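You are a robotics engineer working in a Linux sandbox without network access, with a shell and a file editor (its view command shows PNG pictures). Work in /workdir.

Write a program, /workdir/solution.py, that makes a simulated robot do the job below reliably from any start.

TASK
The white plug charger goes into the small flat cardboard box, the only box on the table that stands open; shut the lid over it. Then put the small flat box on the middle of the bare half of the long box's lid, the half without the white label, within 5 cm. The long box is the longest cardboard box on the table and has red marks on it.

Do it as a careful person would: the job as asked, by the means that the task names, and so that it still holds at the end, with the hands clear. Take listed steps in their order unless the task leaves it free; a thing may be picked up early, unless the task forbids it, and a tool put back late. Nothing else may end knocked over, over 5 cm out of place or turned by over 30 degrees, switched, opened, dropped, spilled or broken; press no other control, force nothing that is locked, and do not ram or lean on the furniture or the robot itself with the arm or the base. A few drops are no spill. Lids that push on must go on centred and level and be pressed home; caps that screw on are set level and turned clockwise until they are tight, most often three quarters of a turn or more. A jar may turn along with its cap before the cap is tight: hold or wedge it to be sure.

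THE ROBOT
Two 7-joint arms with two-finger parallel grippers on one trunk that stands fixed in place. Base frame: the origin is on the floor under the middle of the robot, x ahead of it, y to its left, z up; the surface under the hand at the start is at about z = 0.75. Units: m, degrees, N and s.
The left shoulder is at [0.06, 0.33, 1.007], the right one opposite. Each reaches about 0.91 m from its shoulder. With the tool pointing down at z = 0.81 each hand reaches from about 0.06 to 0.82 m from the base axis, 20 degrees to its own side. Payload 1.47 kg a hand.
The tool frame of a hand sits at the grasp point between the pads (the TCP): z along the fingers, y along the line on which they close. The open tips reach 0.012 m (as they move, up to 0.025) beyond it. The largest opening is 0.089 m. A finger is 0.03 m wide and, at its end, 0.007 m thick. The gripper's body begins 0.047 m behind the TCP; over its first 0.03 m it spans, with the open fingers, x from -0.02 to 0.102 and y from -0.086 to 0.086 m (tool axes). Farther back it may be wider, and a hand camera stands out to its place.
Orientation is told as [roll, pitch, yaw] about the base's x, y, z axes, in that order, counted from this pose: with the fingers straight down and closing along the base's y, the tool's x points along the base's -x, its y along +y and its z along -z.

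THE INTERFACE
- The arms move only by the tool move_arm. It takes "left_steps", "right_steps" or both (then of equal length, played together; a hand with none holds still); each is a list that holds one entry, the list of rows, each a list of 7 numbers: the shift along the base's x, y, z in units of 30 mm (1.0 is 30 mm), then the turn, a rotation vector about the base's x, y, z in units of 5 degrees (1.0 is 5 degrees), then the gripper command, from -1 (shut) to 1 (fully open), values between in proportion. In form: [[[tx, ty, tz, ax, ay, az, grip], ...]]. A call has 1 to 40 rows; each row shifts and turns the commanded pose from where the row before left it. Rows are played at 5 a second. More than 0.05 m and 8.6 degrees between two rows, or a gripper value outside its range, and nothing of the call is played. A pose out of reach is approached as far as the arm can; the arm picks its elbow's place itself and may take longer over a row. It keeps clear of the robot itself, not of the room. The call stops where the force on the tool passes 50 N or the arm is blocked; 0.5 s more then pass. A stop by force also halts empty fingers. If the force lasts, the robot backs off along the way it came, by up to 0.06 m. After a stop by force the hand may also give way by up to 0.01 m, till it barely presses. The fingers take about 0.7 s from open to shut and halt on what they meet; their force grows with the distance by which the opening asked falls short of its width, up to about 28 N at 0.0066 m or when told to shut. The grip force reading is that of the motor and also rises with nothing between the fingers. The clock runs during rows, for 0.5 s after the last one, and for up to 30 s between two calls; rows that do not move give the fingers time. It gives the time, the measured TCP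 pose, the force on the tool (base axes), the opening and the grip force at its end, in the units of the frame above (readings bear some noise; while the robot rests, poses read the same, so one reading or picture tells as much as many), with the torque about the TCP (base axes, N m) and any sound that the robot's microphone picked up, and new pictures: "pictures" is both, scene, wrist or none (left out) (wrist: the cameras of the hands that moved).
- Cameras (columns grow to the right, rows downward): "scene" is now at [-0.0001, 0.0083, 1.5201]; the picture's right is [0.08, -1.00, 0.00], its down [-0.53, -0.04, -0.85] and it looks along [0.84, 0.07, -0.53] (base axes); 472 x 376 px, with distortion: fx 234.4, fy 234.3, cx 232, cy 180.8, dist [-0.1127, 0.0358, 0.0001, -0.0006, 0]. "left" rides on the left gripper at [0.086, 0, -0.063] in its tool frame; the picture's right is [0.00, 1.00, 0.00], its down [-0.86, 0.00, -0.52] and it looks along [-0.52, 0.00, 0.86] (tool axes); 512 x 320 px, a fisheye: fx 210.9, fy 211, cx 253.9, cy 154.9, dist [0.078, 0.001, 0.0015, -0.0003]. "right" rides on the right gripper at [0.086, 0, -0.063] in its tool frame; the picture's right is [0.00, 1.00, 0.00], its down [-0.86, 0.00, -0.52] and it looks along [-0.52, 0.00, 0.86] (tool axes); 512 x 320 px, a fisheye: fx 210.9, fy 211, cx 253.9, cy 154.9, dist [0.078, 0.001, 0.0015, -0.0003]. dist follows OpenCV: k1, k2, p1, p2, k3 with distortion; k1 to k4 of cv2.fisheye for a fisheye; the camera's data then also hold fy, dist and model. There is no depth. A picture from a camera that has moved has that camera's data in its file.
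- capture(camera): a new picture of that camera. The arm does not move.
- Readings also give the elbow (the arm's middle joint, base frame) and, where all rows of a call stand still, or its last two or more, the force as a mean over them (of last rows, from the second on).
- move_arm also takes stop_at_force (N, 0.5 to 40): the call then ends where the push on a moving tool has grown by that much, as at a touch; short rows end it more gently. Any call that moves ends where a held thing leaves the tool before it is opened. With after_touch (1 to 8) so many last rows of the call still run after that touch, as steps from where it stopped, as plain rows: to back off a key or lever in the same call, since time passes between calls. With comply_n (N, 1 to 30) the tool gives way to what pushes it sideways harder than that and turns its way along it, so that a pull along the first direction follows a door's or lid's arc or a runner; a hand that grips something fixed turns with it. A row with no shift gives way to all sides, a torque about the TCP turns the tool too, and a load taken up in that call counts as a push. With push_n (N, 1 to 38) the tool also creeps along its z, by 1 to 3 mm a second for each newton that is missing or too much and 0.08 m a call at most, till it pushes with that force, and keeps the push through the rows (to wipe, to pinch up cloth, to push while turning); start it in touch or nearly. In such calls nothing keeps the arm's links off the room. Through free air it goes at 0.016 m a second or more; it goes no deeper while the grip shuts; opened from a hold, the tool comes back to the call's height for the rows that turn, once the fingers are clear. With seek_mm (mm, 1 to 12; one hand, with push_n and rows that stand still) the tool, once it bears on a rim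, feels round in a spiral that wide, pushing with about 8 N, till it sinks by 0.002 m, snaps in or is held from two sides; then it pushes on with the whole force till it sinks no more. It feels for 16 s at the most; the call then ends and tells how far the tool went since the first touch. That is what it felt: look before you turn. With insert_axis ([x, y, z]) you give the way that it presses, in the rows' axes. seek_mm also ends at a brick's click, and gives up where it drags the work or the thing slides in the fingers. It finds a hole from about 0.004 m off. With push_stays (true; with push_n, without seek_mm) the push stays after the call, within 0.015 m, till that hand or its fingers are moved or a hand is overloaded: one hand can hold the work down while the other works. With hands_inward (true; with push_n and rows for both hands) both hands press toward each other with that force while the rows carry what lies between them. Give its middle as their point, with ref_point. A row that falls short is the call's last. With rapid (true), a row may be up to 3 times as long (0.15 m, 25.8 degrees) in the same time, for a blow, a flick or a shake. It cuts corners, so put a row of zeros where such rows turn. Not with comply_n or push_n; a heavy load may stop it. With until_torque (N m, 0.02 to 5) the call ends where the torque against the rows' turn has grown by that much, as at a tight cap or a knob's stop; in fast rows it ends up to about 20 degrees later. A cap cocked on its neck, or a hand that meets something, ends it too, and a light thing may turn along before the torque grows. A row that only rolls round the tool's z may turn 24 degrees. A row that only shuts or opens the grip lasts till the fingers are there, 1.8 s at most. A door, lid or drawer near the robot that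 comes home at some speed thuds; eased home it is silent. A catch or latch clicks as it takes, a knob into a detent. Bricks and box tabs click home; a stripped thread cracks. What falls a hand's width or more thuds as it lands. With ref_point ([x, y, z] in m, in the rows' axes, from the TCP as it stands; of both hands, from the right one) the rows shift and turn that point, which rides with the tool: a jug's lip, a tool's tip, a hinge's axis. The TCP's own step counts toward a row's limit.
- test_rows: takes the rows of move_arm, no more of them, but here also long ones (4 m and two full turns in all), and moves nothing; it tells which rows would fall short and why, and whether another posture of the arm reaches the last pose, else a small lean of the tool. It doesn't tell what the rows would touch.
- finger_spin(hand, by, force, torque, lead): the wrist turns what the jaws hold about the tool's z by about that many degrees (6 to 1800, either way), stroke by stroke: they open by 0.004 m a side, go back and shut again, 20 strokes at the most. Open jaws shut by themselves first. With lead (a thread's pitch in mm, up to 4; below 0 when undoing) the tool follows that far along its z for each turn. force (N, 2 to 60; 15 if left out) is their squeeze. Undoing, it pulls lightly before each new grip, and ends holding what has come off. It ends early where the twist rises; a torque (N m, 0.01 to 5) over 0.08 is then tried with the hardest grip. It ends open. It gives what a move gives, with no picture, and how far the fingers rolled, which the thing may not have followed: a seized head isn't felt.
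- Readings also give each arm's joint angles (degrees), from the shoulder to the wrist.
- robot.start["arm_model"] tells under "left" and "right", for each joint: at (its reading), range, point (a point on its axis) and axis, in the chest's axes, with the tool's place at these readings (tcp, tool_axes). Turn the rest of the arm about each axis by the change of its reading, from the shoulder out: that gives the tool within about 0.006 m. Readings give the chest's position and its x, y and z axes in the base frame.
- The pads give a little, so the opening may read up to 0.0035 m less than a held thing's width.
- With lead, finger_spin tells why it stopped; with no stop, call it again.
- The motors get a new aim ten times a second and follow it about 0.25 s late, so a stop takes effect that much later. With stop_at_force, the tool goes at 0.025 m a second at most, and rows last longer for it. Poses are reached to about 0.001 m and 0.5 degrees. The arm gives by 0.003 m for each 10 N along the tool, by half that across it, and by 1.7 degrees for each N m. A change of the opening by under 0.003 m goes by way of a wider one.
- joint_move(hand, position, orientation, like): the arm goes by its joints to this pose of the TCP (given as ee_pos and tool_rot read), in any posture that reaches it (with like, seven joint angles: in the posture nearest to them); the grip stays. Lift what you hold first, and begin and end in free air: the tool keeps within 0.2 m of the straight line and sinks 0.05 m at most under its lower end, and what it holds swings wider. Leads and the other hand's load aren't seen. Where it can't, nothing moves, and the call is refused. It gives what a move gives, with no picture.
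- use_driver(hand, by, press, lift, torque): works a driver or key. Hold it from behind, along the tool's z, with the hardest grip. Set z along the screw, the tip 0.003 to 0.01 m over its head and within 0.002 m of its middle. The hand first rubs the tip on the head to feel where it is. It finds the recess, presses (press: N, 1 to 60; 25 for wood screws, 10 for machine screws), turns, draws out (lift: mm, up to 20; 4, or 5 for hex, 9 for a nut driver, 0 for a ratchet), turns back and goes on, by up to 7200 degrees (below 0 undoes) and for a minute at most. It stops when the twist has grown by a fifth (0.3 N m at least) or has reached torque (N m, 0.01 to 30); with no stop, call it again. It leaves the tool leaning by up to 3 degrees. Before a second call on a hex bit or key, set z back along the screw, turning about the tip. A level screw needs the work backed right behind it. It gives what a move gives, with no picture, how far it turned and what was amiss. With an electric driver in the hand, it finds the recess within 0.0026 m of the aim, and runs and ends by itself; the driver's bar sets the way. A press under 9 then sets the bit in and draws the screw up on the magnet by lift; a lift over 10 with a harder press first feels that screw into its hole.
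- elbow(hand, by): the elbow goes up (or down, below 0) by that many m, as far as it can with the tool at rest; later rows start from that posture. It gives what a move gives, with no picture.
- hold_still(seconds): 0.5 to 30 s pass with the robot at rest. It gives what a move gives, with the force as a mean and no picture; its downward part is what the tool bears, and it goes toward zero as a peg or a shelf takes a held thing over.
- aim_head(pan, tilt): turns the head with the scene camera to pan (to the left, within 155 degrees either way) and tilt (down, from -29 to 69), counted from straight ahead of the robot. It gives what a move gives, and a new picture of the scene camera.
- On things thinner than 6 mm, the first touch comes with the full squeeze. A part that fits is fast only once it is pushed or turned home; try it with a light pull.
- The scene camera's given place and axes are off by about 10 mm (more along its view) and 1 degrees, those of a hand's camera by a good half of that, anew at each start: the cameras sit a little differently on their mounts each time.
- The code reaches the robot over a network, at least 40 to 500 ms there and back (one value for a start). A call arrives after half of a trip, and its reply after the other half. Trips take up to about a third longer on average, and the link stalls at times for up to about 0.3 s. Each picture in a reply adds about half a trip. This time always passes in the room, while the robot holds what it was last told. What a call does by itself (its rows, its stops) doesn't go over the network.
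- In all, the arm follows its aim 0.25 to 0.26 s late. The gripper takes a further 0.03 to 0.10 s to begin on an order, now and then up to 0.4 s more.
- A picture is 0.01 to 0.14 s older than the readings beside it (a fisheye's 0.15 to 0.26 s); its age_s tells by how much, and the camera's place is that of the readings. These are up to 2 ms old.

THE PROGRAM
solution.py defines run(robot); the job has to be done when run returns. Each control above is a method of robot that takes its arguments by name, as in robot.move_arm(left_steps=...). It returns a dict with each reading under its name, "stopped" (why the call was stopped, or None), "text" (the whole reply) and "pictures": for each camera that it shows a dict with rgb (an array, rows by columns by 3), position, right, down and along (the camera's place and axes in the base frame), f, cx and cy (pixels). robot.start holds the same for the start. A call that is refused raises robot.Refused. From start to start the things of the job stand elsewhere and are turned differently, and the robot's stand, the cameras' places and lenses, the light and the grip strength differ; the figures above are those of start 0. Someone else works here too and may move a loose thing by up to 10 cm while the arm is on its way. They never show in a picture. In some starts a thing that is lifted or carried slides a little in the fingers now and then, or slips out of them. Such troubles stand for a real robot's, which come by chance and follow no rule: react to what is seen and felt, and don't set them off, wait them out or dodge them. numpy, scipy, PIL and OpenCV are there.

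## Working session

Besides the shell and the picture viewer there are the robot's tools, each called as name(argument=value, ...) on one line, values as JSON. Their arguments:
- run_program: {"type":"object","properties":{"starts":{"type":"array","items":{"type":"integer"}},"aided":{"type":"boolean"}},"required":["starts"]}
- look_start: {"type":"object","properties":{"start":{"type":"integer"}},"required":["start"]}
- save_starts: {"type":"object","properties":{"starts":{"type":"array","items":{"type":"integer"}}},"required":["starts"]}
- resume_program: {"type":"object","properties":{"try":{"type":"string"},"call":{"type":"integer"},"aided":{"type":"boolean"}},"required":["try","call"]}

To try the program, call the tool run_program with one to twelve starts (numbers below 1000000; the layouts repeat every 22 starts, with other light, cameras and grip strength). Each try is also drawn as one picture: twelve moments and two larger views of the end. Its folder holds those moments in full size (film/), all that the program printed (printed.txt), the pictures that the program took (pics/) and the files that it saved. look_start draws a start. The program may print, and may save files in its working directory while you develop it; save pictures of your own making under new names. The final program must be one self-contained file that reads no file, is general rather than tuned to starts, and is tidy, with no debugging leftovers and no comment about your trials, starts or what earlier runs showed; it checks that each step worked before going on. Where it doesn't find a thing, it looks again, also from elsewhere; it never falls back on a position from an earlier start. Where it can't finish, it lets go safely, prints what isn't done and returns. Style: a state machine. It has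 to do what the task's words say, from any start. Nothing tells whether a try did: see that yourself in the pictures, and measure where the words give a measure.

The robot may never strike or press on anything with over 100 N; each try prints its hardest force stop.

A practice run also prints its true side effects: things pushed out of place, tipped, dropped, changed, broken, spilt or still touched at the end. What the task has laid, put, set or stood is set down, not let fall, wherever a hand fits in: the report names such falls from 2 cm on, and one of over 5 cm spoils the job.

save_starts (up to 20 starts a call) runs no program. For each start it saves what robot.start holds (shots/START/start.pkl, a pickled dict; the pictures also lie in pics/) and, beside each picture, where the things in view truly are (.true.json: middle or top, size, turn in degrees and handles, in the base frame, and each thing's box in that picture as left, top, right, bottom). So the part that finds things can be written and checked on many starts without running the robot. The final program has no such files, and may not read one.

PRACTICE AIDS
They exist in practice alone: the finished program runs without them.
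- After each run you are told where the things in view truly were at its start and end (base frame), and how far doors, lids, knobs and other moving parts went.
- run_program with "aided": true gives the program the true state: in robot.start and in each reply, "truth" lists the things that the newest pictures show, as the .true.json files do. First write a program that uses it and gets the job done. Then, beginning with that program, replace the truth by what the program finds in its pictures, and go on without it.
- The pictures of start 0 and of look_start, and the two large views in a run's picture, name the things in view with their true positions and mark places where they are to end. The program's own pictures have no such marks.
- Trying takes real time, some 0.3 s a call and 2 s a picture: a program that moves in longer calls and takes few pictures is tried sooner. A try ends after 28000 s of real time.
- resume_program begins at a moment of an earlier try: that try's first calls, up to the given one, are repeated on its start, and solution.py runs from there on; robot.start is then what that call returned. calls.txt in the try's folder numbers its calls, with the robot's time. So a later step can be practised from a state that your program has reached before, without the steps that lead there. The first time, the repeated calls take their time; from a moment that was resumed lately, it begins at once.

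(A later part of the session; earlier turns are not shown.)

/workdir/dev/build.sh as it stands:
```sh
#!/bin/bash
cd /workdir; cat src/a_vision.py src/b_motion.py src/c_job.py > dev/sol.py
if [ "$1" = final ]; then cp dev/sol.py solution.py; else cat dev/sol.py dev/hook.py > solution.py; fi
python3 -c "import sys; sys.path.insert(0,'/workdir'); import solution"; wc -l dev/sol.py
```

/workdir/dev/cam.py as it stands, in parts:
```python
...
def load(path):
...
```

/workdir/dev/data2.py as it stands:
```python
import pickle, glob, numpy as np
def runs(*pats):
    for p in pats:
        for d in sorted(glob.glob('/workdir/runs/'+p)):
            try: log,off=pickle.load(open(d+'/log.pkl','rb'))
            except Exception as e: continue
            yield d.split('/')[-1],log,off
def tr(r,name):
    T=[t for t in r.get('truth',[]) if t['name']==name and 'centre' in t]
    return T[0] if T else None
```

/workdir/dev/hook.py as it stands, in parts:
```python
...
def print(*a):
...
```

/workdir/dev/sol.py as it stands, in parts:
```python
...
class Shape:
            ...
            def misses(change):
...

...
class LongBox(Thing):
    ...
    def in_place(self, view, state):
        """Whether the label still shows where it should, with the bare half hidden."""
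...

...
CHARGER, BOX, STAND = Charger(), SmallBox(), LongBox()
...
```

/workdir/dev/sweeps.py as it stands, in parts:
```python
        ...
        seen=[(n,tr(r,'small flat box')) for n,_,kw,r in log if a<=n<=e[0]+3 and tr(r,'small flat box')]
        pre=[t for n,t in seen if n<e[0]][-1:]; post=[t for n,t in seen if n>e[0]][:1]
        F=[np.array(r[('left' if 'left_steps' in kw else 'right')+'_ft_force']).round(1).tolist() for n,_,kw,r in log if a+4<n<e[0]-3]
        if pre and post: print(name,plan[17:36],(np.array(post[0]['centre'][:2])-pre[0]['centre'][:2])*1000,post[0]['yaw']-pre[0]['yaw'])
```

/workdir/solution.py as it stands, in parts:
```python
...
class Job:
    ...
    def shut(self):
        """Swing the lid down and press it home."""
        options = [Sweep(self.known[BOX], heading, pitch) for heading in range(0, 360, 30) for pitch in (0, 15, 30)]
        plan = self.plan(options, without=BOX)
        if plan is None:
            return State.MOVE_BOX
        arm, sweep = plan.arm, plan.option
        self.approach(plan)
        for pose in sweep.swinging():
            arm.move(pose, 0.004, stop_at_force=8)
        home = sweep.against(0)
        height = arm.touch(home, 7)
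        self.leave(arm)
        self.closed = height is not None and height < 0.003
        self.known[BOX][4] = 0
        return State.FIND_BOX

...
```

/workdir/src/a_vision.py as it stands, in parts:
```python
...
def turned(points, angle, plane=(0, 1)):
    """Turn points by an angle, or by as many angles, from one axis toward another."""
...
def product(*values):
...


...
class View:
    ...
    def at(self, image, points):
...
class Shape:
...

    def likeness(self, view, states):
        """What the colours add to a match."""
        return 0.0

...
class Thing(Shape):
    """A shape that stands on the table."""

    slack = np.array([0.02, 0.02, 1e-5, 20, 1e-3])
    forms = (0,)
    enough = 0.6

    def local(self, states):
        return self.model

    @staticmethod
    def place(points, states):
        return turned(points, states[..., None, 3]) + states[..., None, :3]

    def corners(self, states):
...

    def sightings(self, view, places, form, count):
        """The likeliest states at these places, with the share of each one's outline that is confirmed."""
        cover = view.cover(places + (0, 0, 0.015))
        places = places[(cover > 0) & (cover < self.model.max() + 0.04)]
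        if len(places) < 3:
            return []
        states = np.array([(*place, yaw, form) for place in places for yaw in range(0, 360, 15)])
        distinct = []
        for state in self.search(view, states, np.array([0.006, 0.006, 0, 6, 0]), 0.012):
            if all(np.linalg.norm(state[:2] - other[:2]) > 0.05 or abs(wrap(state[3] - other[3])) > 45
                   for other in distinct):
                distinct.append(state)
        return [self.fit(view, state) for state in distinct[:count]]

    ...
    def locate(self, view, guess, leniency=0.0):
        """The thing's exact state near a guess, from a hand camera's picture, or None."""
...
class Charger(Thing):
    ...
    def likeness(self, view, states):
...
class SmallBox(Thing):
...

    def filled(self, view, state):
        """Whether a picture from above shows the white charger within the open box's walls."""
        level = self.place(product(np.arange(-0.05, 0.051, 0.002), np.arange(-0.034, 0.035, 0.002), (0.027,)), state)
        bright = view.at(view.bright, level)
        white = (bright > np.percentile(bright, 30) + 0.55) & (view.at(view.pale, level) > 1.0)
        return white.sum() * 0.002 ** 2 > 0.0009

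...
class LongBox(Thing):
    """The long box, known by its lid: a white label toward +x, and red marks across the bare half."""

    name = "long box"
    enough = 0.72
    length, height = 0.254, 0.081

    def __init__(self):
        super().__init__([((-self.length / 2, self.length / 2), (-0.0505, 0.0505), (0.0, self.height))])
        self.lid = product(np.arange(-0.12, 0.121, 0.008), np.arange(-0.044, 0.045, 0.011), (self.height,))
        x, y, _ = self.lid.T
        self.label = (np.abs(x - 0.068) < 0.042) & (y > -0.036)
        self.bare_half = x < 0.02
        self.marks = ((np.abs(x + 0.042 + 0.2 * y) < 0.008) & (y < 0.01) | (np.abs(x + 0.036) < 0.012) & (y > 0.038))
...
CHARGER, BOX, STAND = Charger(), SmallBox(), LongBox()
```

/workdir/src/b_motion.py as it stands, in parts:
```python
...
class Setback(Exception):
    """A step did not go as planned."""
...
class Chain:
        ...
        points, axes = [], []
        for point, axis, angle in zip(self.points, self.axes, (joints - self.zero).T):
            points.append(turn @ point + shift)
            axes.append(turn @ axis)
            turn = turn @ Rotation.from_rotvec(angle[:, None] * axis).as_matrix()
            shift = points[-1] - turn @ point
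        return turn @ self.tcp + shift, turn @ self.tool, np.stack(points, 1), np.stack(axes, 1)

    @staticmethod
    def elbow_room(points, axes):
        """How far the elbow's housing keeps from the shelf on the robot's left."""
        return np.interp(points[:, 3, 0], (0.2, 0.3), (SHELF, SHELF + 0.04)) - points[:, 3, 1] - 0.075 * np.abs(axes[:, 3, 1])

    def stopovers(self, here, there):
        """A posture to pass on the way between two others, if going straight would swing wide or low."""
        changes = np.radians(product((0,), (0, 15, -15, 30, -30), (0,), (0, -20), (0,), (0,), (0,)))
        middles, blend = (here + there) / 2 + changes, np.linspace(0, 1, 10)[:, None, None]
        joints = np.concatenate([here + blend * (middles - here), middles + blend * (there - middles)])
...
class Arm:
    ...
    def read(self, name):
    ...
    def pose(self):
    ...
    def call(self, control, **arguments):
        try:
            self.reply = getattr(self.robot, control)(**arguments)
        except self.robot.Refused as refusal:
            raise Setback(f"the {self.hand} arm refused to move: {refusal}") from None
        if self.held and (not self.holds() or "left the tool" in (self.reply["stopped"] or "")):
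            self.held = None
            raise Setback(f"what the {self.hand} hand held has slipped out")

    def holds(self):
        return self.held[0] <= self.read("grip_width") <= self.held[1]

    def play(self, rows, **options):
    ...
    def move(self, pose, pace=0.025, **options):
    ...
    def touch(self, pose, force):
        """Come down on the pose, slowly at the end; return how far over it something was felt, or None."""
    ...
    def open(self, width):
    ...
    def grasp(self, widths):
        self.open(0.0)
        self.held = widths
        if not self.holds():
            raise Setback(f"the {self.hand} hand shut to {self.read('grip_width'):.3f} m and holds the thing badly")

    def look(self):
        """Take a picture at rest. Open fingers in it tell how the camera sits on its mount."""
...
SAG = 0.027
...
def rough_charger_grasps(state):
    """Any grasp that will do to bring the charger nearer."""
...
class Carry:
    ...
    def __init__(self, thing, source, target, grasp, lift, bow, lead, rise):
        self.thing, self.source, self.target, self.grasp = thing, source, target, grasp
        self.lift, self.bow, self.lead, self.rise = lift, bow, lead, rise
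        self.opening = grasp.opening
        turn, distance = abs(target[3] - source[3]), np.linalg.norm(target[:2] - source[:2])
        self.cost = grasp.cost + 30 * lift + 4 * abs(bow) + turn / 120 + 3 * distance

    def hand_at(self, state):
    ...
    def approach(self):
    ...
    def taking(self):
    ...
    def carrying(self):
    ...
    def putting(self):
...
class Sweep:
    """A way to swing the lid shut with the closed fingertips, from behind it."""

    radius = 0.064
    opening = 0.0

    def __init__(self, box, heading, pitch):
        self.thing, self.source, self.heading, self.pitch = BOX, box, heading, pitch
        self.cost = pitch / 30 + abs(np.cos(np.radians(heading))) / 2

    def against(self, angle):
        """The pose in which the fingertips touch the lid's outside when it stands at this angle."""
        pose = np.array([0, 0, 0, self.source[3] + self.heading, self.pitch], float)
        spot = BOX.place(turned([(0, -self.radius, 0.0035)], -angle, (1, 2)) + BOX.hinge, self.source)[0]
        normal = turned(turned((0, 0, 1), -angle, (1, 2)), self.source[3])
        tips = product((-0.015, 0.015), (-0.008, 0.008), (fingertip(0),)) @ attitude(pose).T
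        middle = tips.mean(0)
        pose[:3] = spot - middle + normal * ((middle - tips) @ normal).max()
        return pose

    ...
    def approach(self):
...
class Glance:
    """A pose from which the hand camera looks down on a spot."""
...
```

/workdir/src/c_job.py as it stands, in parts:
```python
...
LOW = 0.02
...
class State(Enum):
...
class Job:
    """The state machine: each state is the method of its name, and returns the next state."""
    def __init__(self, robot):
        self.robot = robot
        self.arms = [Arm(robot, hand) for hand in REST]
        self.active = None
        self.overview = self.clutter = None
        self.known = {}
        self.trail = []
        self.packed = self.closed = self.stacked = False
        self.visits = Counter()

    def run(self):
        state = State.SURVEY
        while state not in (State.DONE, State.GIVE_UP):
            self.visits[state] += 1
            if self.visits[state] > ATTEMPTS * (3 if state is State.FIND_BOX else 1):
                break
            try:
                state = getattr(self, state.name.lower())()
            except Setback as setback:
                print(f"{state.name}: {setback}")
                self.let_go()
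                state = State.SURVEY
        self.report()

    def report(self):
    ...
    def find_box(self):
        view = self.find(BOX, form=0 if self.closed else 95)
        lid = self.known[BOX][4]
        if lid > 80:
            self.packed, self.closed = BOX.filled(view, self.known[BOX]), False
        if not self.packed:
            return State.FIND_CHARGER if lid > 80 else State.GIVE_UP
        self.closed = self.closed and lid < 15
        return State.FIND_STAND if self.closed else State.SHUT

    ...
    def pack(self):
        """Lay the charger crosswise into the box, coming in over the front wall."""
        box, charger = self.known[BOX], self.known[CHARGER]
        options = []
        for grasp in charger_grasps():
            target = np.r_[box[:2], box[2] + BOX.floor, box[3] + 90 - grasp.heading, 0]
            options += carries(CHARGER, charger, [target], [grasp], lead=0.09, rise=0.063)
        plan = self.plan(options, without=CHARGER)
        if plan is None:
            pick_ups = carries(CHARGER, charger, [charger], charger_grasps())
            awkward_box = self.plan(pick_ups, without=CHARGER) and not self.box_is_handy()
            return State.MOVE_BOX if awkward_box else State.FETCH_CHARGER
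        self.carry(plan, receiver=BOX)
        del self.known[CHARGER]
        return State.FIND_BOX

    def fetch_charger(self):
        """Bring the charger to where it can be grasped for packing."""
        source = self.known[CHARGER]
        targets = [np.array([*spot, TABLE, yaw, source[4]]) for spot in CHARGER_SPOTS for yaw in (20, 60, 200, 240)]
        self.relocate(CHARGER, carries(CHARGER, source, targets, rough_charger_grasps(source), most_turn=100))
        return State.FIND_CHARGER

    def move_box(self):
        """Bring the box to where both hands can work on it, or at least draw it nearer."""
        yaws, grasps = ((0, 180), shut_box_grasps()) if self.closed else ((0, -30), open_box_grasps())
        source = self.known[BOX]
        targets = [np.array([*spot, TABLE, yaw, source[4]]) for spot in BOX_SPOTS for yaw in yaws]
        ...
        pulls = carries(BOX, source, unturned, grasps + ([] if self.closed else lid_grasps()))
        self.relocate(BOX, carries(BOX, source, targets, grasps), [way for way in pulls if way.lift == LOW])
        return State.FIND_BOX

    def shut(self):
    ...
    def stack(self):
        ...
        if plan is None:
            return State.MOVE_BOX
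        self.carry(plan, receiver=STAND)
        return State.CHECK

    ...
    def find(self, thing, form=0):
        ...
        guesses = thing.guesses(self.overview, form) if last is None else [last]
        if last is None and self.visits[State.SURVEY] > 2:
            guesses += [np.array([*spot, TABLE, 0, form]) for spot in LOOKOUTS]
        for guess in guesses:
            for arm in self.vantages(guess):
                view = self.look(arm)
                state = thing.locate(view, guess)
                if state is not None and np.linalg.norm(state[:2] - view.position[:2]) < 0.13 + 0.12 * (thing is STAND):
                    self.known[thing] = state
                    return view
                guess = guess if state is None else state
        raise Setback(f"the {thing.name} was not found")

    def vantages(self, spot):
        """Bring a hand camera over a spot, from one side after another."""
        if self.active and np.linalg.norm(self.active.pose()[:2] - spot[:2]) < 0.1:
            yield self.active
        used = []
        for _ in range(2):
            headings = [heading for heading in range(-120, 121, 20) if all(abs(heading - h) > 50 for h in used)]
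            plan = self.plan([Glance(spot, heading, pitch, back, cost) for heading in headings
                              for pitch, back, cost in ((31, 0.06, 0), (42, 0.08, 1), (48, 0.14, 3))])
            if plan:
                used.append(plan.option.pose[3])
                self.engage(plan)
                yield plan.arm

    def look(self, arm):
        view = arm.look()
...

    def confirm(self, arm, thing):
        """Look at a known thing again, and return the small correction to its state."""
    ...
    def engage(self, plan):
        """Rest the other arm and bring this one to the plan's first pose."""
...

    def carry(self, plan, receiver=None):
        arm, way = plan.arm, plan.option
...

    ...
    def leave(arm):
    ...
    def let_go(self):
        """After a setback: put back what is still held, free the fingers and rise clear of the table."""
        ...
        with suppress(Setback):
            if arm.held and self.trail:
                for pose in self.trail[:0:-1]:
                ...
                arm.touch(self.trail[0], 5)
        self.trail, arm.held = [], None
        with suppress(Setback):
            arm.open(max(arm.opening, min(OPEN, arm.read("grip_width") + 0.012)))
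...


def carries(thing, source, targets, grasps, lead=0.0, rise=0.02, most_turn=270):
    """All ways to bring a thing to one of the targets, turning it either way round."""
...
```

```bash
cd /workdir && python3 - <<'E'
import re
s=open('dev/sweeps.py').read()
s=s.replace("pre=[t for n,t in seen if n<e[0]][-1:]","pre=[t for n,t in seen if n>a+1][:1]")
s=s.replace("post[0]['yaw']-pre[0]['yaw'])","post[0]['yaw']-pre[0]['yaw'], 'yaw',pre[0]['yaw'], [(n,round(1000*np.hypot(*(np.array(t['centre'][:2])-pre[0]['centre'][:2]))),(tr(log[n-1][3],'small flat box lid') or {}).get('now')) for n,t in seen if e[0]-10<n<e[0]-1])")
open('dev/sweeps.py','w').write(s)
E
python3 dev/sweeps.py '01*' | sed 's/, /,/g; s/\.0)/)/g'
```

```text
010_start0 'left',(270,0),[ [ 0. -1.] 0.0 yaw 0.0 [(68,0,94.8),(69,0,83.5),(70,1,67.4),(71,1,53.2),(72,1,36.9),(73,1,21.4),(74,1,0.1),(75,1,-0)]
010_start3 'left',(270,0),[ [ 1. -3.] 0.0 yaw 0.0 [(87,0,95.2),(88,2,82.2),(89,2,67.6),(90,2,52),(91,2,36.2),(92,2,21.2),(93,2,0.1),(94,3,-0)]
010_start5 'right',(90,0),[ [0. 1.] 0.0 yaw 178.0 [(54,0,94.9),(55,0,80.2),(56,0,66.8),(57,0,50.5),(58,0,35.2),(59,0,20.8),(60,0,5.9),(61,1,-0)]
010_start6 'right',(90,0),[ [0. 0.] 0.0 yaw 2.0 [(54,0,94.4),(55,0,80.5),(56,0,65.8),(57,1,50.5),(58,1,34.9),(59,1,20.4),(60,1,5.9),(61,0,-0)]
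011_start1 'left',(270,0),[ [ 1. -1.] 0.0 yaw 4.0 [(36,0,95),(37,0,81.4),(38,0,67.4),(39,0,52.2),(40,0,35.6),(41,0,20.4),(42,0,5.9),(43,1,-0)]
011_start7 'right',(90,0),[ [0. 0.] 0.0 yaw 0.0 [(63,0,94.8),(64,1,82.5),(65,1,65.2),(66,1,51.3),(67,1,36.8),(68,1,21.2),(69,1,0.1),(70,0,-0)]
011_start8 'right',(90,0),[ [-1.  0.] 0.0 yaw -95.0 [(36,0,93.8),(37,1,81.5),(38,1,65.5),(39,1,50.8),(40,1,35.3),(41,1,20.4),(42,1,5.9),(43,1,-0)]
011_start9 'right',(90,0),[ [ 0. -1.] 0.0 yaw 0.0 [(36,0,95),(37,1,81.1),(38,1,66),(39,1,50.8),(40,1,35.9),(41,1,20.4),(42,1,5.9),(43,1,-0)]
012_start10 'right',(90,0),[ [-1. -1.] 0.0 yaw -30.0 [(128,0,95),(129,1,82.4),(130,2,67.4),(131,2,51.9),(132,2,36.4),(133,3,20.9),(134,3,6.3),(135,1,-0)]
012_start23 'left',(270,0),[ [ 1. -1.] 0.0 yaw 4.0 [(36,0,93.8),(37,1,81.1),(38,1,65.5),(39,1,49.7),(40,1,36.2),(41,1,18.9),(42,1,6.3),(43,1,-0)]
012_start24 'right',(90,15), [1. 0.] 1.0 yaw 5.0 [(80,0,90.4),(81,0,80.9),(82,0,65.9),(83,0,51.8),(84,0,36.4),(85,0,20.2),(86,0,6.5),(87,1,-0)]
012_start25 'right',(90,0),[ [ 0. -2.] 0.0 yaw 0.0 [(59,0,94.6),(60,2,81.3),(61,2,65.2),(62,2,50.6),(63,2,35.5),(64,2,19.8),(65,2,6),(66,2,-0)]
012_start26 'right',(90,0),[ [0. 0.] 0.0 yaw 0.0 [(76,0,95.7),(77,0,82.8),(78,0,66.3),(79,0,50.4),(80,0,36.3),(81,0,20.6),(82,0,6.6),(83,0,-0)]
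012_start4 'right',(90,0),[ [0. 0.] 0.0 yaw 0.0 [(61,0,94.5),(62,0,81.9),(63,0,66.1),(64,0,50.6),(65,0,35.7),(66,0,21),(67,0,5.6),(68,0,-0)]
012_start7 'right',(90,0),[ [-1. -1.] 0.0 yaw -30.0 [(63,0,95),(64,1,81.3),(65,1,66.5),(66,1,51.7),(67,1,36.3),(68,1,21.8),(69,1,0.1),(70,1,-0)]
013_start22 'left',(270,0),[ [ 1. -1.] 0.0 yaw 0.0 [(64,0,95.3),(65,0,83),(66,0,67.6),(67,0,52.6),(68,0,36.8),(69,0,21.5),(70,0,0.1),(71,1,-0)]
013_start27 'right',(90,0),[ [0. 1.] 0.0 yaw 178.0 [(38,0,94.3),(39,0,80),(40,0,65.8),(41,0,50.2),(42,0,35.2),(43,0,20.1),(44,0,6.2),(45,1,-0)]
013_start28 'right',(90,0),[ [ 0. -2.] 0.0 yaw 2.0 [(60,0,95),(61,1,83.1),(62,1,67.1),(63,2,53.6),(64,2,35.7),(65,2,21),(66,2,7.5),(67,2,-0)]
013_start29 'left',(270,0),[ [ 0. -2.] -1.0 yaw -15.0 [(87,0,95.4),(88,1,86.9),(89,2,70.3),(90,2,55.2),(91,2,38.6),(92,2,22.1),(93,2,6.5),(94,2,-0)]
013_start30 'right',(90,0),[ [-2.  0.] 0.0 yaw -95.0 [(38,0,95),(39,1,83.5),(40,2,66.7),(41,2,51.6),(42,2,36.3),(43,2,20.9),(44,2,6.1),(45,2,-0)]
013_start31 'right',(90,0),[ [ 0. -1.] 0.0 yaw 0.0 [(58,0,94.9),(59,1,81.8),(60,1,66.5),(61,2,52.2),(62,2,36.1),(63,2,21.2),(64,2,5.7),(65,1,-0)]
013_start32 'right',(90,0),[ [-2.  0.] 0.0 yaw -90.0 [(39,0,95),(40,2,83.6),(41,2,67.6),(42,2,51.8),(43,2,36.6),(44,2,20.4),(45,2,6.1),(46,2,-0)]
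013_start44 'right',(270,15),[67. -7.] 1.0 yaw 85.0 [(11,0,95),(12,13,92.5),(13,29,89.6),(14,42,85.4),(15,56,81.9),(16,67,75.6),(17,67,55.1),(18,67,15)]
013_start44 'right',(270,30),[0. 1.] 0.0 yaw 86.0 [(63,0,15),(64,0,15),(65,0,15),(66,0,15),(67,0,15),(68,0,15),(69,0,9),(70,1,-0)]
```

```bash
cd /workdir && python3 - <<'E'
s=open('src/a_vision.py').read()
old=s[s.index("    def filled(self, view, state):"):s.index("    def likeness(self, view, states):\n        top = self.place(product((-0.035, 0, 0.035)")]
new='''    def well_seen(self, view, state):
        behind_lid = state[4] > 45 and turned(view.position - state[:3], -state[3])[1] > 0.055
        return super().well_seen(view, state) and not behind_lid

    def filled(self, view, state):
        """Whether the open box shows a bright patch of the charger's size, with three sharp sides at least."""
        poses = product(np.arange(-0.039, 0.04, 0.003), np.arange(-0.021, 0.022, 0.003), (0.025,), range(0, 180, 15))
        sides = np.vstack([turned(product((1,), (-0.5, 0, 0.5), (0,)), turn) for turn in range(0, 360, 90)])
        rings = [self.place(sides * (0.022 + margin, 0.0185 + margin, 0), poses) for margin in (-0.005, 0.005)]
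        inner, outer = (view.at(view.bright, self.place(ring, state)) for ring in rings)
        steps = np.sort((inner - outer).reshape(len(poses), 4, -1).mean(-1))
        return steps[:, 1].max() > 0.75

'''
s=s.replace(old,new)
s=s.replace('''    forms = (0,)
    enough = 0.6
''','''    forms = (0,)
    enough, near = 0.6, 0.13
''')
s=s.replace('''    def sightings(self, view, places, form, count):''','''    def well_seen(self, view, state):
        """Whether the picture was taken from so nearly overhead that it can be trusted."""
        return np.linalg.norm(state[:2] - view.position[:2]) < self.near

    def sightings(self, view, places, form, count):''')
s=s.replace('''    name = "long box"
    enough = 0.72
''','''    name = "long box"
    enough, near = 0.72, 0.25
''')
open('src/a_vision.py','w').write(s)

s=open('src/c_job.py').read()
old=s[s.index("        for guess in guesses:\n            for arm in self.vantages"):s.index("    def look(self, arm):")]
new='''        for guess in guesses:
            headings = []
            hovering = self.active and np.linalg.norm(self.active.pose()[:2] - guess[:2]) < 0.1
            while hovering or len(headings) < 2 and self.hover(guess, headings):
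                view = self.look(self.active)
                state = thing.locate(view, guess)
                if state is not None and thing.well_seen(view, state):
                    self.known[thing] = state
                    return view
                guess, hovering = guess if state is None else state, False
        raise Setback(f"the {thing.name} was not found")

    def hover(self, spot, headings):
        """Bring a hand camera over a spot from another side than these, and note it; return whether there is one."""
        fresh = [heading for heading in range(-120, 121, 20) if all(abs(heading - used) > 50 for used in headings)]
        plan = self.plan([Glance(spot, heading, pitch, back, cost) for heading in fresh
                          for pitch, back, cost in ((31, 0.06, 0), (42, 0.08, 1), (48, 0.14, 3))])
        if plan:
            headings.append(plan.option.pose[3])
            self.engage(plan)
        return plan is not None

'''
s=s.replace(old,new)
open('src/c_job.py','w').write(s)

s=open('src/b_motion.py').read()
s=s.replace('''    radius = 0.064
    opening = 0.0
''','''    opening = 0.0
''')
s=s.replace('''        spot = BOX.place(turned([(0, -self.radius, 0.0035)], -angle, (1, 2)) + BOX.hinge, self.source)[0]
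''','''        radius = np.interp(angle, (50, 90), (0.064, 0.075))
        spot = BOX.place(turned([(0, -radius, 0.0035)], -angle, (1, 2)) + BOX.hinge, self.source)[0]
''')
open('src/b_motion.py','w').write(s)
E
dev/build.sh; cat >> solution.py <<'E'
BOX.filled = lambda v, s: True
Job.find_stand = lambda s: State.GIVE_UP
ATTEMPTS = 1
E
```

```text
1228 dev/sol.py
```

run_program(starts=[44,6], aided=true)

```text
start 44: the program ran to its end; ended at 51 s after 21 calls; force stops 0; side effects: none; picture: runs/014_start44/film.png
truly, at the start (base frame, m): plug charger middle [0.839, -0.347, 0.762], turned 135.0 degrees; small flat box lid middle [0.687, -0.092, 0.828], turned to 95.0 degrees (shut 0.0, open 170.0); small flat box middle [0.729, -0.095, 0.767], turned 85.0 degrees; bare front half of the long box lid top [0.881, 0.163, 0.831], turned -95.0 degrees; free end of the full spare tape roll middle [0.424, 0.539, 0.984], turned to 0.0 degrees (shut -10.0, open 178.0)
truly, at the end (base frame, m): plug charger middle [0.839, -0.347, 0.762], turned 135.0 degrees; small flat box top [0.778, -0.098, 0.753], turned 85.0 degrees; small flat box lid middle [0.78, -0.098, 0.795], turned to 14.5 degrees (shut 0.0, open 170.0); small flat box middle [0.778, -0.098, 0.767], turned 85.0 degrees; bare front half of the long box lid top [0.881, 0.163, 0.831], turned -95.0 degrees; gashed adapter box lid middle [0.936, -0.101, 0.798], turned to -0.0 degrees (shut 0.0, open 170.0); twelve volt four amp power adapter middle [0.939, -0.107, 0.768], turned 1.0 degrees; gashed adapter box middle [0.935, -0.105, 0.774], turned -92.0 degrees; flat adapter box lid middle [0.937, 0.016, 0.798], turned to -0.0 degrees (shut 0.0, open 170.0); flat adapter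 box middle [0.937, 0.012, 0.774], turned -92.0 degrees; free end of the full spare tape roll middle [0.424, 0.539, 0.984], turned to 0.0 degrees (shut -10.0, open 178.0); long box lid middle [0.946, 0.154, 0.829], turned to -0.0 degrees (shut 0.0, open 170.0); full spare tape roll middle [0.41, 0.6, 0.984], turned -90.0 degrees; long box middle [0.946, 0.157, 0.789], turned -95.0 degrees; twelve volt two amp adapter box lid middle [0.2, 0.614, 1.008], turned to -0.0 degrees (shut 0.0, open 170.0); twelve volt two amp adapter box middle [0.2, 0.61, 0.984], turned -87.0 degrees
truly, parts that move: small flat box lid turns from 0 (shut) to 170 (open) degrees: 95 at the start, 14.5 to 95 on the way, 14.5 at the end; free end of the full spare tape roll turns from -10 (shut) to 178 (open) degrees: 0 at the start, 0 to 0 on the way, 0 at the end; twelve volt two amp adapter box lid turns from 0 (shut) to 170 (open) degrees: -0 at the start, -0 to -0 on the way, -0 at the end; gashed adapter box lid turns from 0 (shut) to 170 (open) degrees: -0 at the start, -0 to -0 on the way, -0 at the end; flat adapter box lid turns from 0 (shut) to 170 (open) degrees: -0 at the start, -0 to -0 on the way, -0 at the end; long box lid turns from 0 (shut) to 170 (open) degrees: -0 at the start, -0 to -0 on the way, -0 at the end; small carton left end flap turns from 0 (shut) to 170 (open) degrees: 0 at the start, 0 to 0 on the way, 0 at the end
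Not done: the lid is not shut; the small box is not on the long box.

start 6: the program ran to its end; ended at 57 s after 21 calls; force stops 0; side effects: none; picture: runs/014_start6/film.png
truly, at the start (base frame, m): plug charger middle [0.761, -0.251, 0.762], turned 97.0 degrees; small flat box top [0.475, -0.111, 0.753], turned 2.0 degrees; small flat box lid middle [0.474, -0.069, 0.828], turned to 95.0 degrees (shut 0.0, open 170.0); small flat box middle [0.475, -0.111, 0.767], turned 2.0 degrees; bare front half of the long box lid top [0.831, 0.213, 0.831], turned -95.0 degrees; free end of the packing tape roll middle [0.745, -0.391, 0.774], turned to 0.0 degrees (shut -10.0, open 178.0); free end of the full spare tape roll middle [0.374, 0.589, 0.984], turned to 0.0 degrees (shut -10.0, open 178.0)
truly, at the end (base frame, m): plug charger middle [0.761, -0.251, 0.762], turned 97.0 degrees; small flat box top [0.477, -0.147, 0.753], turned 1.0 degrees; small flat box lid middle [0.477, -0.15, 0.784], turned to -0.0 degrees (shut 0.0, open 170.0); small flat box middle [0.477, -0.147, 0.767], turned 1.0 degrees; bare front half of the long box lid top [0.831, 0.213, 0.831], turned -95.0 degrees; free end of the packing tape roll middle [0.745, -0.391, 0.774], turned to 0.0 degrees (shut -10.0, open 178.0); gashed adapter box lid middle [0.886, -0.051, 0.798], turned to -0.0 degrees (shut 0.0, open 170.0)
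truly, parts that move: small flat box lid turns from 0 (shut) to 170 (open) degrees: 95 at the start, -0 to 95 on the way, -0 at the end; free end of the packing tape roll turns from -10 (shut) to 178 (open) degrees: 0 at the start, 0 to 0 on the way, 0 at the end; free end of the full spare tape roll turns from -10 (shut) to 178 (open) degrees: 0 at the start, 0 to 0 on the way, 0 at the end; gashed adapter box lid turns from 0 (shut) to 170 (open) degrees: -0 at the start, -0 to -0 on the way, -0 at the end; flat adapter box lid turns from 0 (shut) to 170 (open) degrees: -0 at the start, -0 to -0 on the way, -0 at the end
Not done: the small box is not on the long box.
```

```bash
cd /workdir && python3 dev/sweeps.py '014*' | sed 's/, /,/g; s/\.0)/)/g'; python3 - <<'E'
import sys; sys.path.insert(0,'/workdir/dev')
from data2 import *
for name,log,off in runs('014*'):
    b0=None
    for n,_,kw,r in log[7:]:
        b=tr(r,'small flat box'); l=tr(r,'small flat box lid')
        if b and b0 is None: b0=b
        if b: print(name,n,round(1000*np.hypot(*(np.array(b['centre'][:2])-b0['centre'][:2]))),b['tilt'],l and l['now'],r['right_ee_pos'])
E
```

```text
014_start44 'right',(270,15),[49. -3.] 0.0 yaw 85.0 [(11,0,95),(12,12,91.4),(13,27,86.3),(14,36,78.9),(15,44,68.4),(16,46,43.7),(17,46,27.9),(18,49,14.5)]
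014_start6 'left',(270,0),[ [  2. -36.] -1.0 yaw 2.0 [(11,0,95),(12,10,89.6),(13,20,83.5),(14,31,74.9),(15,34,60.4),(16,35,37),(17,36,10.9),(18,36,-0)]
014_start44 8 0 0 95.0 [0.6337, -0.0865, 0.9801]
014_start44 9 0 0 95.0 [0.6334, -0.0861, 0.98]
014_start44 10 0 0 95.0 [0.6344, -0.087, 0.8782]
014_start44 11 0 0 95.0 [0.6576, -0.0881, 0.8792]
014_start44 12 12 0 91.4 [0.6781, -0.0903, 0.882]
014_start44 13 27 0 86.3 [0.6987, -0.0926, 0.8753]
014_start44 14 36 0 78.9 [0.7147, -0.0923, 0.8629]
014_start44 15 44 0 68.4 [0.7297, -0.0956, 0.8527]
014_start44 16 46 0 43.7 [0.7416, -0.0959, 0.8323]
014_start44 17 46 0 27.9 [0.7462, -0.0965, 0.8228]
014_start44 18 49 0 14.5 [0.7472, -0.0968, 0.8141]
014_start44 19 49 0 14.5 [0.7306, -0.0953, 0.8731]
014_start44 20 49 0 14.5 [0.7313, -0.0967, 0.9594]
014_start44 21 49 0 14.5 [0.7312, -0.0967, 0.9592]
014_start6 8 0 0 95.0 [0.3799, -0.4202, 1.1199]
014_start6 9 0 0 95.0 [0.3799, -0.4202, 1.1199]
014_start6 10 0 0 95.0 [0.3799, -0.4202, 1.1199]
014_start6 11 0 0 95.0 [0.3799, -0.4202, 1.1199]
014_start6 12 10 0 89.6 [0.3799, -0.4202, 1.1199]
014_start6 13 20 0 83.5 [0.3799, -0.4202, 1.1199]
014_start6 14 31 0 74.9 [0.3799, -0.4202, 1.1199]
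014_start6 15 34 0 60.4 [0.3799, -0.4201, 1.1199]
014_start6 16 35 0 37.0 [0.3799, -0.4201, 1.1199]
014_start6 17 36 0 10.9 [0.3799, -0.4202, 1.1199]
014_start6 18 36 0 -0.0 [0.3799, -0.4202, 1.1199]
014_start6 19 36 0 -0.0 [0.3799, -0.4201, 1.1199]
014_start6 20 36 0 -0.0 [0.3799, -0.4201, 1.1199]
014_start6 21 36 0 -0.0 [0.3799, -0.4201, 1.1199]
```

```bash
cd /workdir && sed -i 's/arm.move(pose, 0.004, stop_at_force=8)/arm.move(pose, 0.001, stop_at_force=8)/' solution.py && grep -n "stop_at_force=8" solution.py
```

```text
1056:            arm.move(pose, 0.001, stop_at_force=8)
```

run_program(starts=[6], aided=true)

```text
start 6: the program ran to its end; ended at 100 s after 23 calls; force stops 0; side effects: none; picture: runs/015_start6/film.png
truly, at the start (base frame, m): plug charger middle [0.761, -0.251, 0.762], turned 97.0 degrees; small flat box top [0.475, -0.111, 0.753], turned 2.0 degrees; small flat box lid middle [0.474, -0.069, 0.828], turned to 95.0 degrees (shut 0.0, open 170.0); small flat box middle [0.475, -0.111, 0.767], turned 2.0 degrees; bare front half of the long box lid top [0.831, 0.213, 0.831], turned -95.0 degrees; free end of the packing tape roll middle [0.745, -0.391, 0.774], turned to 0.0 degrees (shut -10.0, open 178.0); free end of the full spare tape roll middle [0.374, 0.589, 0.984], turned to 0.0 degrees (shut -10.0, open 178.0)
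truly, at the end (base frame, m): plug charger middle [0.761, -0.251, 0.762], turned 97.0 degrees; small flat box top [0.478, -0.189, 0.753], turned 2.0 degrees; small flat box lid middle [0.477, -0.156, 0.827], turned to 81.3 degrees (shut 0.0, open 170.0); small flat box middle [0.478, -0.189, 0.767], turned 2.0 degrees; bare front half of the long box lid top [0.831, 0.213, 0.831], turned -95.0 degrees; free end of the packing tape roll middle [0.745, -0.391, 0.774], turned to 0.0 degrees (shut -10.0, open 178.0); gashed adapter box lid middle [0.886, -0.051, 0.798], turned to -0.0 degrees (shut 0.0, open 170.0)
truly, parts that move: small flat box lid turns from 0 (shut) to 170 (open) degrees: 95 at the start, 81.3 to 95 on the way, 81.3 at the end; free end of the packing tape roll turns from -10 (shut) to 178 (open) degrees: 0 at the start, 0 to 0 on the way, 0 at the end; free end of the full spare tape roll turns from -10 (shut) to 178 (open) degrees: 0 at the start, 0 to 0 on the way, 0 at the end; gashed adapter box lid turns from 0 (shut) to 170 (open) degrees: -0 at the start, -0 to -0 on the way, -0 at the end; flat adapter box lid turns from 0 (shut) to 170 (open) degrees: -0 at the start, -0 to -0 on the way, -0 at the end
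Not done: the lid is not shut; the small box is not on the long box.
```

```bash
cd /workdir && cat > dev/sw2.py <<'E'
import sys; sys.path.insert(0,'/workdir/dev')
from data2 import *
for name,log,off in runs(sys.argv[1]):
    b0=None
    for n,_,kw,r in log[int(sys.argv[2]):int(sys.argv[3])]:
        b=tr(r,'small flat box'); l=tr(r,'small flat box lid'); h='left' if 'left_steps' in kw else 'right'
        if b and b0 is None: b0=b
        if b: print(name,n,r['time'],round(1000*np.hypot(*(np.array(b['centre'][:2])-b0['centre'][:2]))),b['tilt'],l and l['now'],r[h+'_ee_pos'])
E
python3 dev/sw2.py '015*' 9 24
```

```text
015_start6 10 43.2 0 0 95.0 [0.4727, -0.0207, 0.9465]
015_start6 11 52.1 0 0 95.0 [0.4726, -0.0214, 0.8913]
015_start6 12 57.5 0 0 95.0 [0.4724, -0.0213, 0.8803]
015_start6 13 63.9 0 0 95.0 [0.4738, -0.0461, 0.8816]
015_start6 14 69.1 14 0 92.1 [0.4734, -0.0661, 0.8818]
015_start6 15 74.2 27 0 88.6 [0.475, -0.0831, 0.8755]
015_start6 16 79.4 40 0 85.4 [0.4745, -0.0996, 0.867]
015_start6 17 84.8 55 0 82.5 [0.4748, -0.1156, 0.8542]
015_start6 18 90.0 68 0 81.7 [0.4745, -0.1272, 0.8369]
015_start6 19 92.1 77 0 81.4 [0.4759, -0.1333, 0.8203]
015_start6 20 94.8 78 0 81.3 [0.4768, -0.1341, 0.8182]
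015_start6 21 96.6 78 0 81.3 [0.4754, -0.1331, 0.878]
015_start6 22 98.6 78 0 81.3 [0.4777, -0.1358, 0.9601]
015_start6 23 99.8 78 0 81.3 [0.4777, -0.1357, 0.9599]
```

```bash
cd /workdir && sed -i 's/arm.move(pose, 0.001, stop_at_force=8)/arm.move(pose, 0.012)/' solution.py && grep -n "arm.move(pose, 0.012)" solution.py
```

```text
1056:            arm.move(pose, 0.012)
```

run_program(starts=[6], aided=true)

```text
start 6: the program ran to its end; ended at 55 s after 21 calls; force stops 0; side effects: none; picture: runs/016_start6/film.png
truly, at the start (base frame, m): plug charger middle [0.761, -0.251, 0.762], turned 97.0 degrees; small flat box top [0.475, -0.111, 0.753], turned 2.0 degrees; small flat box lid middle [0.474, -0.069, 0.828], turned to 95.0 degrees (shut 0.0, open 170.0); small flat box middle [0.475, -0.111, 0.767], turned 2.0 degrees; bare front half of the long box lid top [0.831, 0.213, 0.831], turned -95.0 degrees; free end of the packing tape roll middle [0.745, -0.391, 0.774], turned to 0.0 degrees (shut -10.0, open 178.0); free end of the full spare tape roll middle [0.374, 0.589, 0.984], turned to 0.0 degrees (shut -10.0, open 178.0)
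truly, at the end (base frame, m): plug charger middle [0.761, -0.251, 0.762], turned 97.0 degrees; small flat box top [0.476, -0.149, 0.753], turned 1.0 degrees; small flat box lid middle [0.476, -0.153, 0.784], turned to -0.0 degrees (shut 0.0, open 170.0); small flat box middle [0.476, -0.149, 0.767], turned 1.0 degrees; bare front half of the long box lid top [0.831, 0.213, 0.831], turned -95.0 degrees; free end of the packing tape roll middle [0.745, -0.391, 0.774], turned to 0.0 degrees (shut -10.0, open 178.0); gashed adapter box lid middle [0.886, -0.051, 0.798], turned to -0.0 degrees (shut 0.0, open 170.0)
truly, parts that move: small flat box lid turns from 0 (shut) to 170 (open) degrees: 95 at the start, -0 to 95 on the way, -0 at the end; free end of the packing tape roll turns from -10 (shut) to 178 (open) degrees: 0 at the start, 0 to 0 on the way, 0 at the end; free end of the full spare tape roll turns from -10 (shut) to 178 (open) degrees: 0 at the start, 0 to 0 on the way, 0 at the end; gashed adapter box lid turns from 0 (shut) to 170 (open) degrees: -0 at the start, -0 to -0 on the way, -0 at the end; flat adapter box lid turns from 0 (shut) to 170 (open) degrees: -0 at the start, -0 to -0 on the way, -0 at the end
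Not done: the small box is not on the long box.
```

```bash
cd /workdir && python3 dev/sw2.py '016*' 9 24
```

```text
016_start6 10 33.9 0 0 95.0 [0.4734, -0.021, 0.8802]
016_start6 11 35.7 0 0 95.0 [0.4732, -0.0469, 0.8813]
016_start6 12 37.3 14 0 91.7 [0.4744, -0.0663, 0.8821]
016_start6 13 38.9 25 0 87.8 [0.4741, -0.0831, 0.8767]
016_start6 14 40.5 34 0 78.6 [0.4754, -0.0994, 0.8659]
016_start6 15 42.1 38 0 62.6 [0.4753, -0.116, 0.8551]
016_start6 16 43.7 38 0 38.9 [0.4749, -0.1273, 0.838]
016_start6 17 45.7 38 0 11.0 [0.476, -0.1331, 0.8182]
016_start6 18 49.4 38 0 -0.0 [0.4765, -0.1334, 0.811]
016_start6 19 51.2 38 0 -0.0 [0.4757, -0.1329, 0.8709]
016_start6 20 53.2 38 0 -0.0 [0.4769, -0.1334, 0.9601]
016_start6 21 54.4 38 0 -0.0 [0.4771, -0.1333, 0.96]
```

```bash
cd /workdir && python3 - <<'E'
s=open('src/b_motion.py').read()
s=s.replace("radius = np.interp(angle, (50, 90), (0.064, 0.075))","radius = np.interp(angle, (50, 90), (0.064, 0.073))")
s=s.replace('''        turn, distance = abs(target[3] - source[3]), np.linalg.norm(target[:2] - source[:2])
        self.cost = grasp.cost + 30 * lift + 4 * abs(bow) + turn / 120 + 3 * distance
''','''        self.extent = abs(target[3] - source[3]) / 120 + 3 * np.linalg.norm(target[:2] - source[:2])
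        self.cost = grasp.cost + 30 * lift + 4 * abs(bow) + self.extent
''')
open('src/b_motion.py','w').write(s)

s=open('src/c_job.py').read()
def rep(a,b):
    global s
    assert s.count(a)==1,a
    s=s.replace(a,b)
rep('''        self.visits = Counter()
''','''        self.visits, self.misses = Counter(), Counter()
''')
rep('''            self.visits[state] += 1
            if self.visits[state] > ATTEMPTS * (3 if state is State.FIND_BOX else 1):
                break
            try:
                state = getattr(self, state.name.lower())()
            except Setback as setback:
                print(f"{state.name}: {setback}")
                self.let_go()
                state = State.SURVEY
        self.report()
''','''            state = self.step(state)
        self.report()

    def step(self, state):
        self.visits[state] += 1
        if self.visits[state] > ATTEMPTS * (3 if state is State.FIND_BOX else 1):
            return State.GIVE_UP
        try:
            return getattr(self, state.name.lower())()
        except Setback as setback:
            print(f"{state.name}: {setback}")
            self.let_go()
            return State.SURVEY
''')
rep('''        if not self.packed:
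            return State.FIND_CHARGER if lid > 80 else State.GIVE_UP
        self.closed''','''        elif not self.packed:
            raise Setback("the lid hangs too low to put the charger in")
        if not self.packed:
            return State.FIND_CHARGER
        self.closed''')
rep('''        self.carry(plan, receiver=BOX)
        del self.known[CHARGER]
''','''        self.pick_up(plan)
        for _ in range(2):
            plan.option.target += self.confirm(plan.arm, BOX) * (1, 1, 0, 1, 0)
            self.haul(plan.arm, plan.option.putting()[0])
        self.set_down(plan)
        del self.known[CHARGER]
''')
rep('''        self.relocate(CHARGER, carries(CHARGER, source, targets, rough_charger_grasps(source), most_turn=100))
        return State.FIND_CHARGER
''','''        if self.relocate(CHARGER, carries(CHARGER, source, targets, rough_charger_grasps(source), most_turn=100)):
            return State.FIND_CHARGER
        if np.linalg.norm(source[:2] - self.known[BOX][:2]) < 0.16:
            return State.MOVE_BOX
        raise Setback("no hand can reach the charger")
''')
rep('''        self.relocate(BOX, carries(BOX, source, targets, grasps), [way for way in pulls if way.lift == LOW])
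        return State.FIND_BOX
''','''        for options in (carries(BOX, source, targets, grasps), [way for way in pulls if way.lift == LOW]):
            if self.relocate(BOX, options):
                return State.FIND_BOX
        raise Setback("no hand can reach the small box")
''')
rep('''        self.carry(plan, receiver=STAND)
''','''        self.pick_up(plan)
        self.haul(plan.arm, plan.option.putting()[0])
        if not STAND.in_place(self.look(plan.arm), stand):
            raise Setback("the long box has moved")
        self.set_down(plan)
''')
rep('''        if last is None and self.visits[State.SURVEY] > 2:
''','''        if self.misses[thing] > 1:
''')
rep('''                state = thing.locate(view, guess)
                if state is not None and thing.well_seen(view, state):
                    self.known[thing] = state
''','''                state = thing.locate(view, guess, leniency=0.04 * min(self.misses[thing], 4))
                if state is not None and thing.well_seen(view, state):
                    self.known[thing], self.misses[thing] = state, 0
''')
rep('''        raise Setback(f"the {thing.name} was not found")
''','''        self.misses[thing] += 1
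        raise Setback(f"the {thing.name} was not found")
''')
old=s[s.index("    def carry(self, plan, receiver=None):"):s.index("    @staticmethod\n    def leave")]
rep(old,'''    def pick_up(self, plan):
        """Grasp the plan's thing and carry it up to its new place."""
        arm, way = plan.arm, plan.option
        self.approach(plan)
        above, take = way.taking()
        arm.move(above)
        arm.move(take, 0.005, stop_at_force=5)
        arm.grasp(way.grasp.widths)
        self.trail = [take]
        for pose in way.carrying():
            self.haul(arm, pose)

    def haul(self, arm, pose):
        """Move with a load, and note the way back."""
        arm.move(pose, 0.018)
        self.trail.append(pose)

    def set_down(self, plan):
        """Lower the load until it is felt to rest, and let go of it."""
        arm, way = plan.arm, plan.option
        height = arm.touch(way.putting()[-1], 5)
        if height is None or height > SAG:
            raise Setback(f"the {way.thing.name} did not come to rest at the height expected")
        arm.open(way.opening)
        self.known[way.thing] = way.target
        self.leave(arm)

    def relocate(self, thing, options):
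        """Move a thing in one of these ways, if any of them is feasible and makes a difference."""
        plan = self.plan([way for way in options if way.extent > 0.12], without=thing)
        if plan:
            self.pick_up(plan)
            self.set_down(plan)
        return plan is not None

''')
open('src/c_job.py','w').write(s)
E
dev/build.sh; grep -n "SURVEY\|not found\|slipped\|see.*charger" runs/011_start10/trace.txt | head -30
```

```text
1250 dev/sol.py
1:SURVEY -> FIND_BOX call 3 t 9 cpu 0.1
4:   see 8 charger [ 0.804 -0.283 57.16   0.   ] err -0.2 2.2 0.2 sh 1.00
7:   see 10 charger [ 0.802 -0.283 57.341  0.   ] err -1.8 2.0 0.3 sh 1.00
8:   see 13 charger [ 0.803 -0.284 57.033  0.   ] err -1.3 0.9 0.0 sh 1.00
9:   see 15 charger [ 0.803 -0.285 57.562  0.   ] err -0.8 0.5 0.6 sh 0.98
11:PACK: what the right hand held has slipped out
12:SURVEY -> FIND_BOX call 24 t 55 cpu 0.1
15:   see 30 charger None  sh 0.21
16:   see 32 charger None  sh 0.26
17:   see 35 charger None  sh 0.22
18:   see 37 charger None  sh 0.17
19:   see 40 charger None  sh 0.00
20:FIND_CHARGER: the charger was not found
21:SURVEY -> FIND_BOX call 42 t 100 cpu 0.1
24:   see 47 charger None  sh 0.47
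25:   see 50 charger None  sh 0.19
26:   see 52 charger None  sh 0.14
27:   see 55 charger None  sh 0.00
28:   see 57 charger None  sh 0.00
30:SURVEY -> FIND_BOX call 59 t 143 cpu 0.1
33:   see 64 charger None  sh 0.17
34:   see 67 charger None  sh 0.00
35:   see 69 charger None  sh 0.00
36:   see 72 charger None  sh 0.00
37:   see 74 charger None  sh 0.00
39:SURVEY -> FIND_BOX call 76 t 187 cpu 0.1
42:   see 81 charger None  sh 0.26
43:   see 84 charger None  sh 0.20
44:   see 86 charger None  sh 0.18
45:   see 89 charger None  sh 0.00
```

```bash
cd /workdir && python3 - <<'E'
s=open('src/b_motion.py').read()
def rep(a,b):
    global s
    assert s.count(a)==1,a
    s=s.replace(a,b)
rep('''        if self.held and (not self.holds() or "left the tool"''','''        if self.held and (not self.spans(self.held) or "left the tool"''')
rep('''    def holds(self):
        return self.held[0] <= self.read("grip_width") <= self.held[1]
''','''    def spans(self, widths):
        return widths[0] <= self.read("grip_width") <= widths[1]
''')
rep('''        self.held = widths
        if not self.holds():
            raise Setback(f"the {self.hand} hand shut to {self.read('grip_width'):.3f} m and holds the thing badly")
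''','''        if not self.spans(widths):
            raise Setback(f"the {self.hand} hand shut to {self.read('grip_width'):.3f} m and holds the thing badly")
        self.held = widths
''')
open('src/b_motion.py','w').write(s)
s=open('src/c_job.py').read()
rep("            if arm.held and self.trail:","            if arm.held:")
rep("        self.trail, arm.held = [], None\n","")
open('src/c_job.py','w').write(s)
E
dev/build.sh; sed -n 1,36p runs/011_start10/calls.txt | cut -c1-150
```

```text
1249 dev/sol.py
1 3.4 s joint_move
2 7.7 s joint_move
3 9.2 s aim_head
4 13.2 s joint_move
5 14.4 s move_arm
6 18.3 s joint_move
7 20.5 s joint_move
8 21.7 s move_arm
9 26.1 s joint_move
10 27.4 s move_arm
11 29.6 s move_arm
12 31.8 s move_arm
13 33.0 s move_arm
14 35.3 s move_arm
15 36.5 s move_arm
16 38.2 s move_arm
17 41.6 s move_arm
18 43.5 s move_arm
19 45.4 s move_arm
20 47.1 s move_arm
21 49.3 s move_arm
22 51.3 s move_arm
23 54.0 s joint_move
24 55.4 s aim_head
25 59.2 s joint_move
26 60.5 s move_arm
27 64.3 s joint_move
28 66.8 s joint_move
29 68.8 s move_arm
30 70.1 s move_arm
31 73.6 s joint_move
32 74.8 s move_arm
33 78.6 s joint_move
34 81.1 s joint_move
35 82.3 s move_arm
36 85.7 s joint_move
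```

```bash
cd /workdir && cat >> dev/hook.py <<'E'
_run = run
def run(robot):
    if 'arm_model' not in robot.start:
        robot.start['arm_model'] = _pk.load(open('/workdir/shots/0/start.pkl', 'rb'))['arm_model']
    _run(robot)
E
ls shots | head -3; dev/build.sh
```

```text
0
1
10
1249 dev/sol.py
```

resume_program(try="011_start10", call=23, aided=true)

```text
start 10: the program ran to its end; ended at 272 s after 72 calls; force stops 0; side effects: none; picture: runs/017_start10/film.png
truly, at the start (base frame, m): plug charger middle [0.804, -0.285, 0.762], turned 57.0 degrees; small flat box top [0.523, -0.204, 0.753], turned -90.0 degrees; small flat box lid middle [0.566, -0.204, 0.828], turned to 95.0 degrees (shut 0.0, open 170.0); small flat box middle [0.523, -0.204, 0.767], turned -90.0 degrees; bare front half of the long box lid top [0.881, 0.163, 0.831], turned -95.0 degrees
truly, at the end (base frame, m): small flat box top [0.887, 0.161, 0.834], turned -4.0 degrees; small flat box lid middle [0.886, 0.158, 0.865], turned to 0.1 degrees (shut 0.0, open 170.0); small flat box middle [0.887, 0.161, 0.848], turned -4.0 degrees; bare front half of the long box lid top [0.882, 0.163, 0.831], turned -95.0 degrees; free end of the full spare tape roll middle [0.424, 0.539, 0.984], turned to 0.0 degrees (shut -10.0, open 178.0); full spare tape roll middle [0.41, 0.6, 0.984], turned -90.0 degrees; twelve volt two amp adapter box lid middle [0.2, 0.614, 1.008], turned to -0.0 degrees (shut 0.0, open 170.0); twelve volt two amp adapter box middle [0.2, 0.61, 0.984], turned -87.0 degrees
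truly, parts that move: small flat box lid turns from 0 (shut) to 170 (open) degrees: 95 at the start, -0 to 95 on the way, 0.1 at the end; free end of the full spare tape roll turns from -10 (shut) to 178 (open) degrees: 0 at the start, 0 to 0 on the way, 0 at the end; free end of the packing tape roll turns from -10 (shut) to 178 (open) degrees: 0 at the start, 0 to 0 on the way, 0 at the end; gashed adapter box lid turns from 0 (shut) to 170 (open) degrees: -0 at the start, -0 to -0 on the way, -0 at the end; flat adapter box lid turns from 0 (shut) to 170 (open) degrees: -0 at the start, -0 to -0 on the way, -0 at the end; twelve volt two amp adapter box lid turns from 0 (shut) to 170 (open) degrees: -0 at the start, -0 to -0 on the way, -0 at the end; long box lid turns from 0 (shut) to 170 (open) degrees: -0 at the start, -0 to -0 on the way, -0 at the end; small carton back long flap turns from 0 (shut) to 170 (open) degrees: 0 at the start, 0 to 0 on the way, 0 at the end
The job is done.
```

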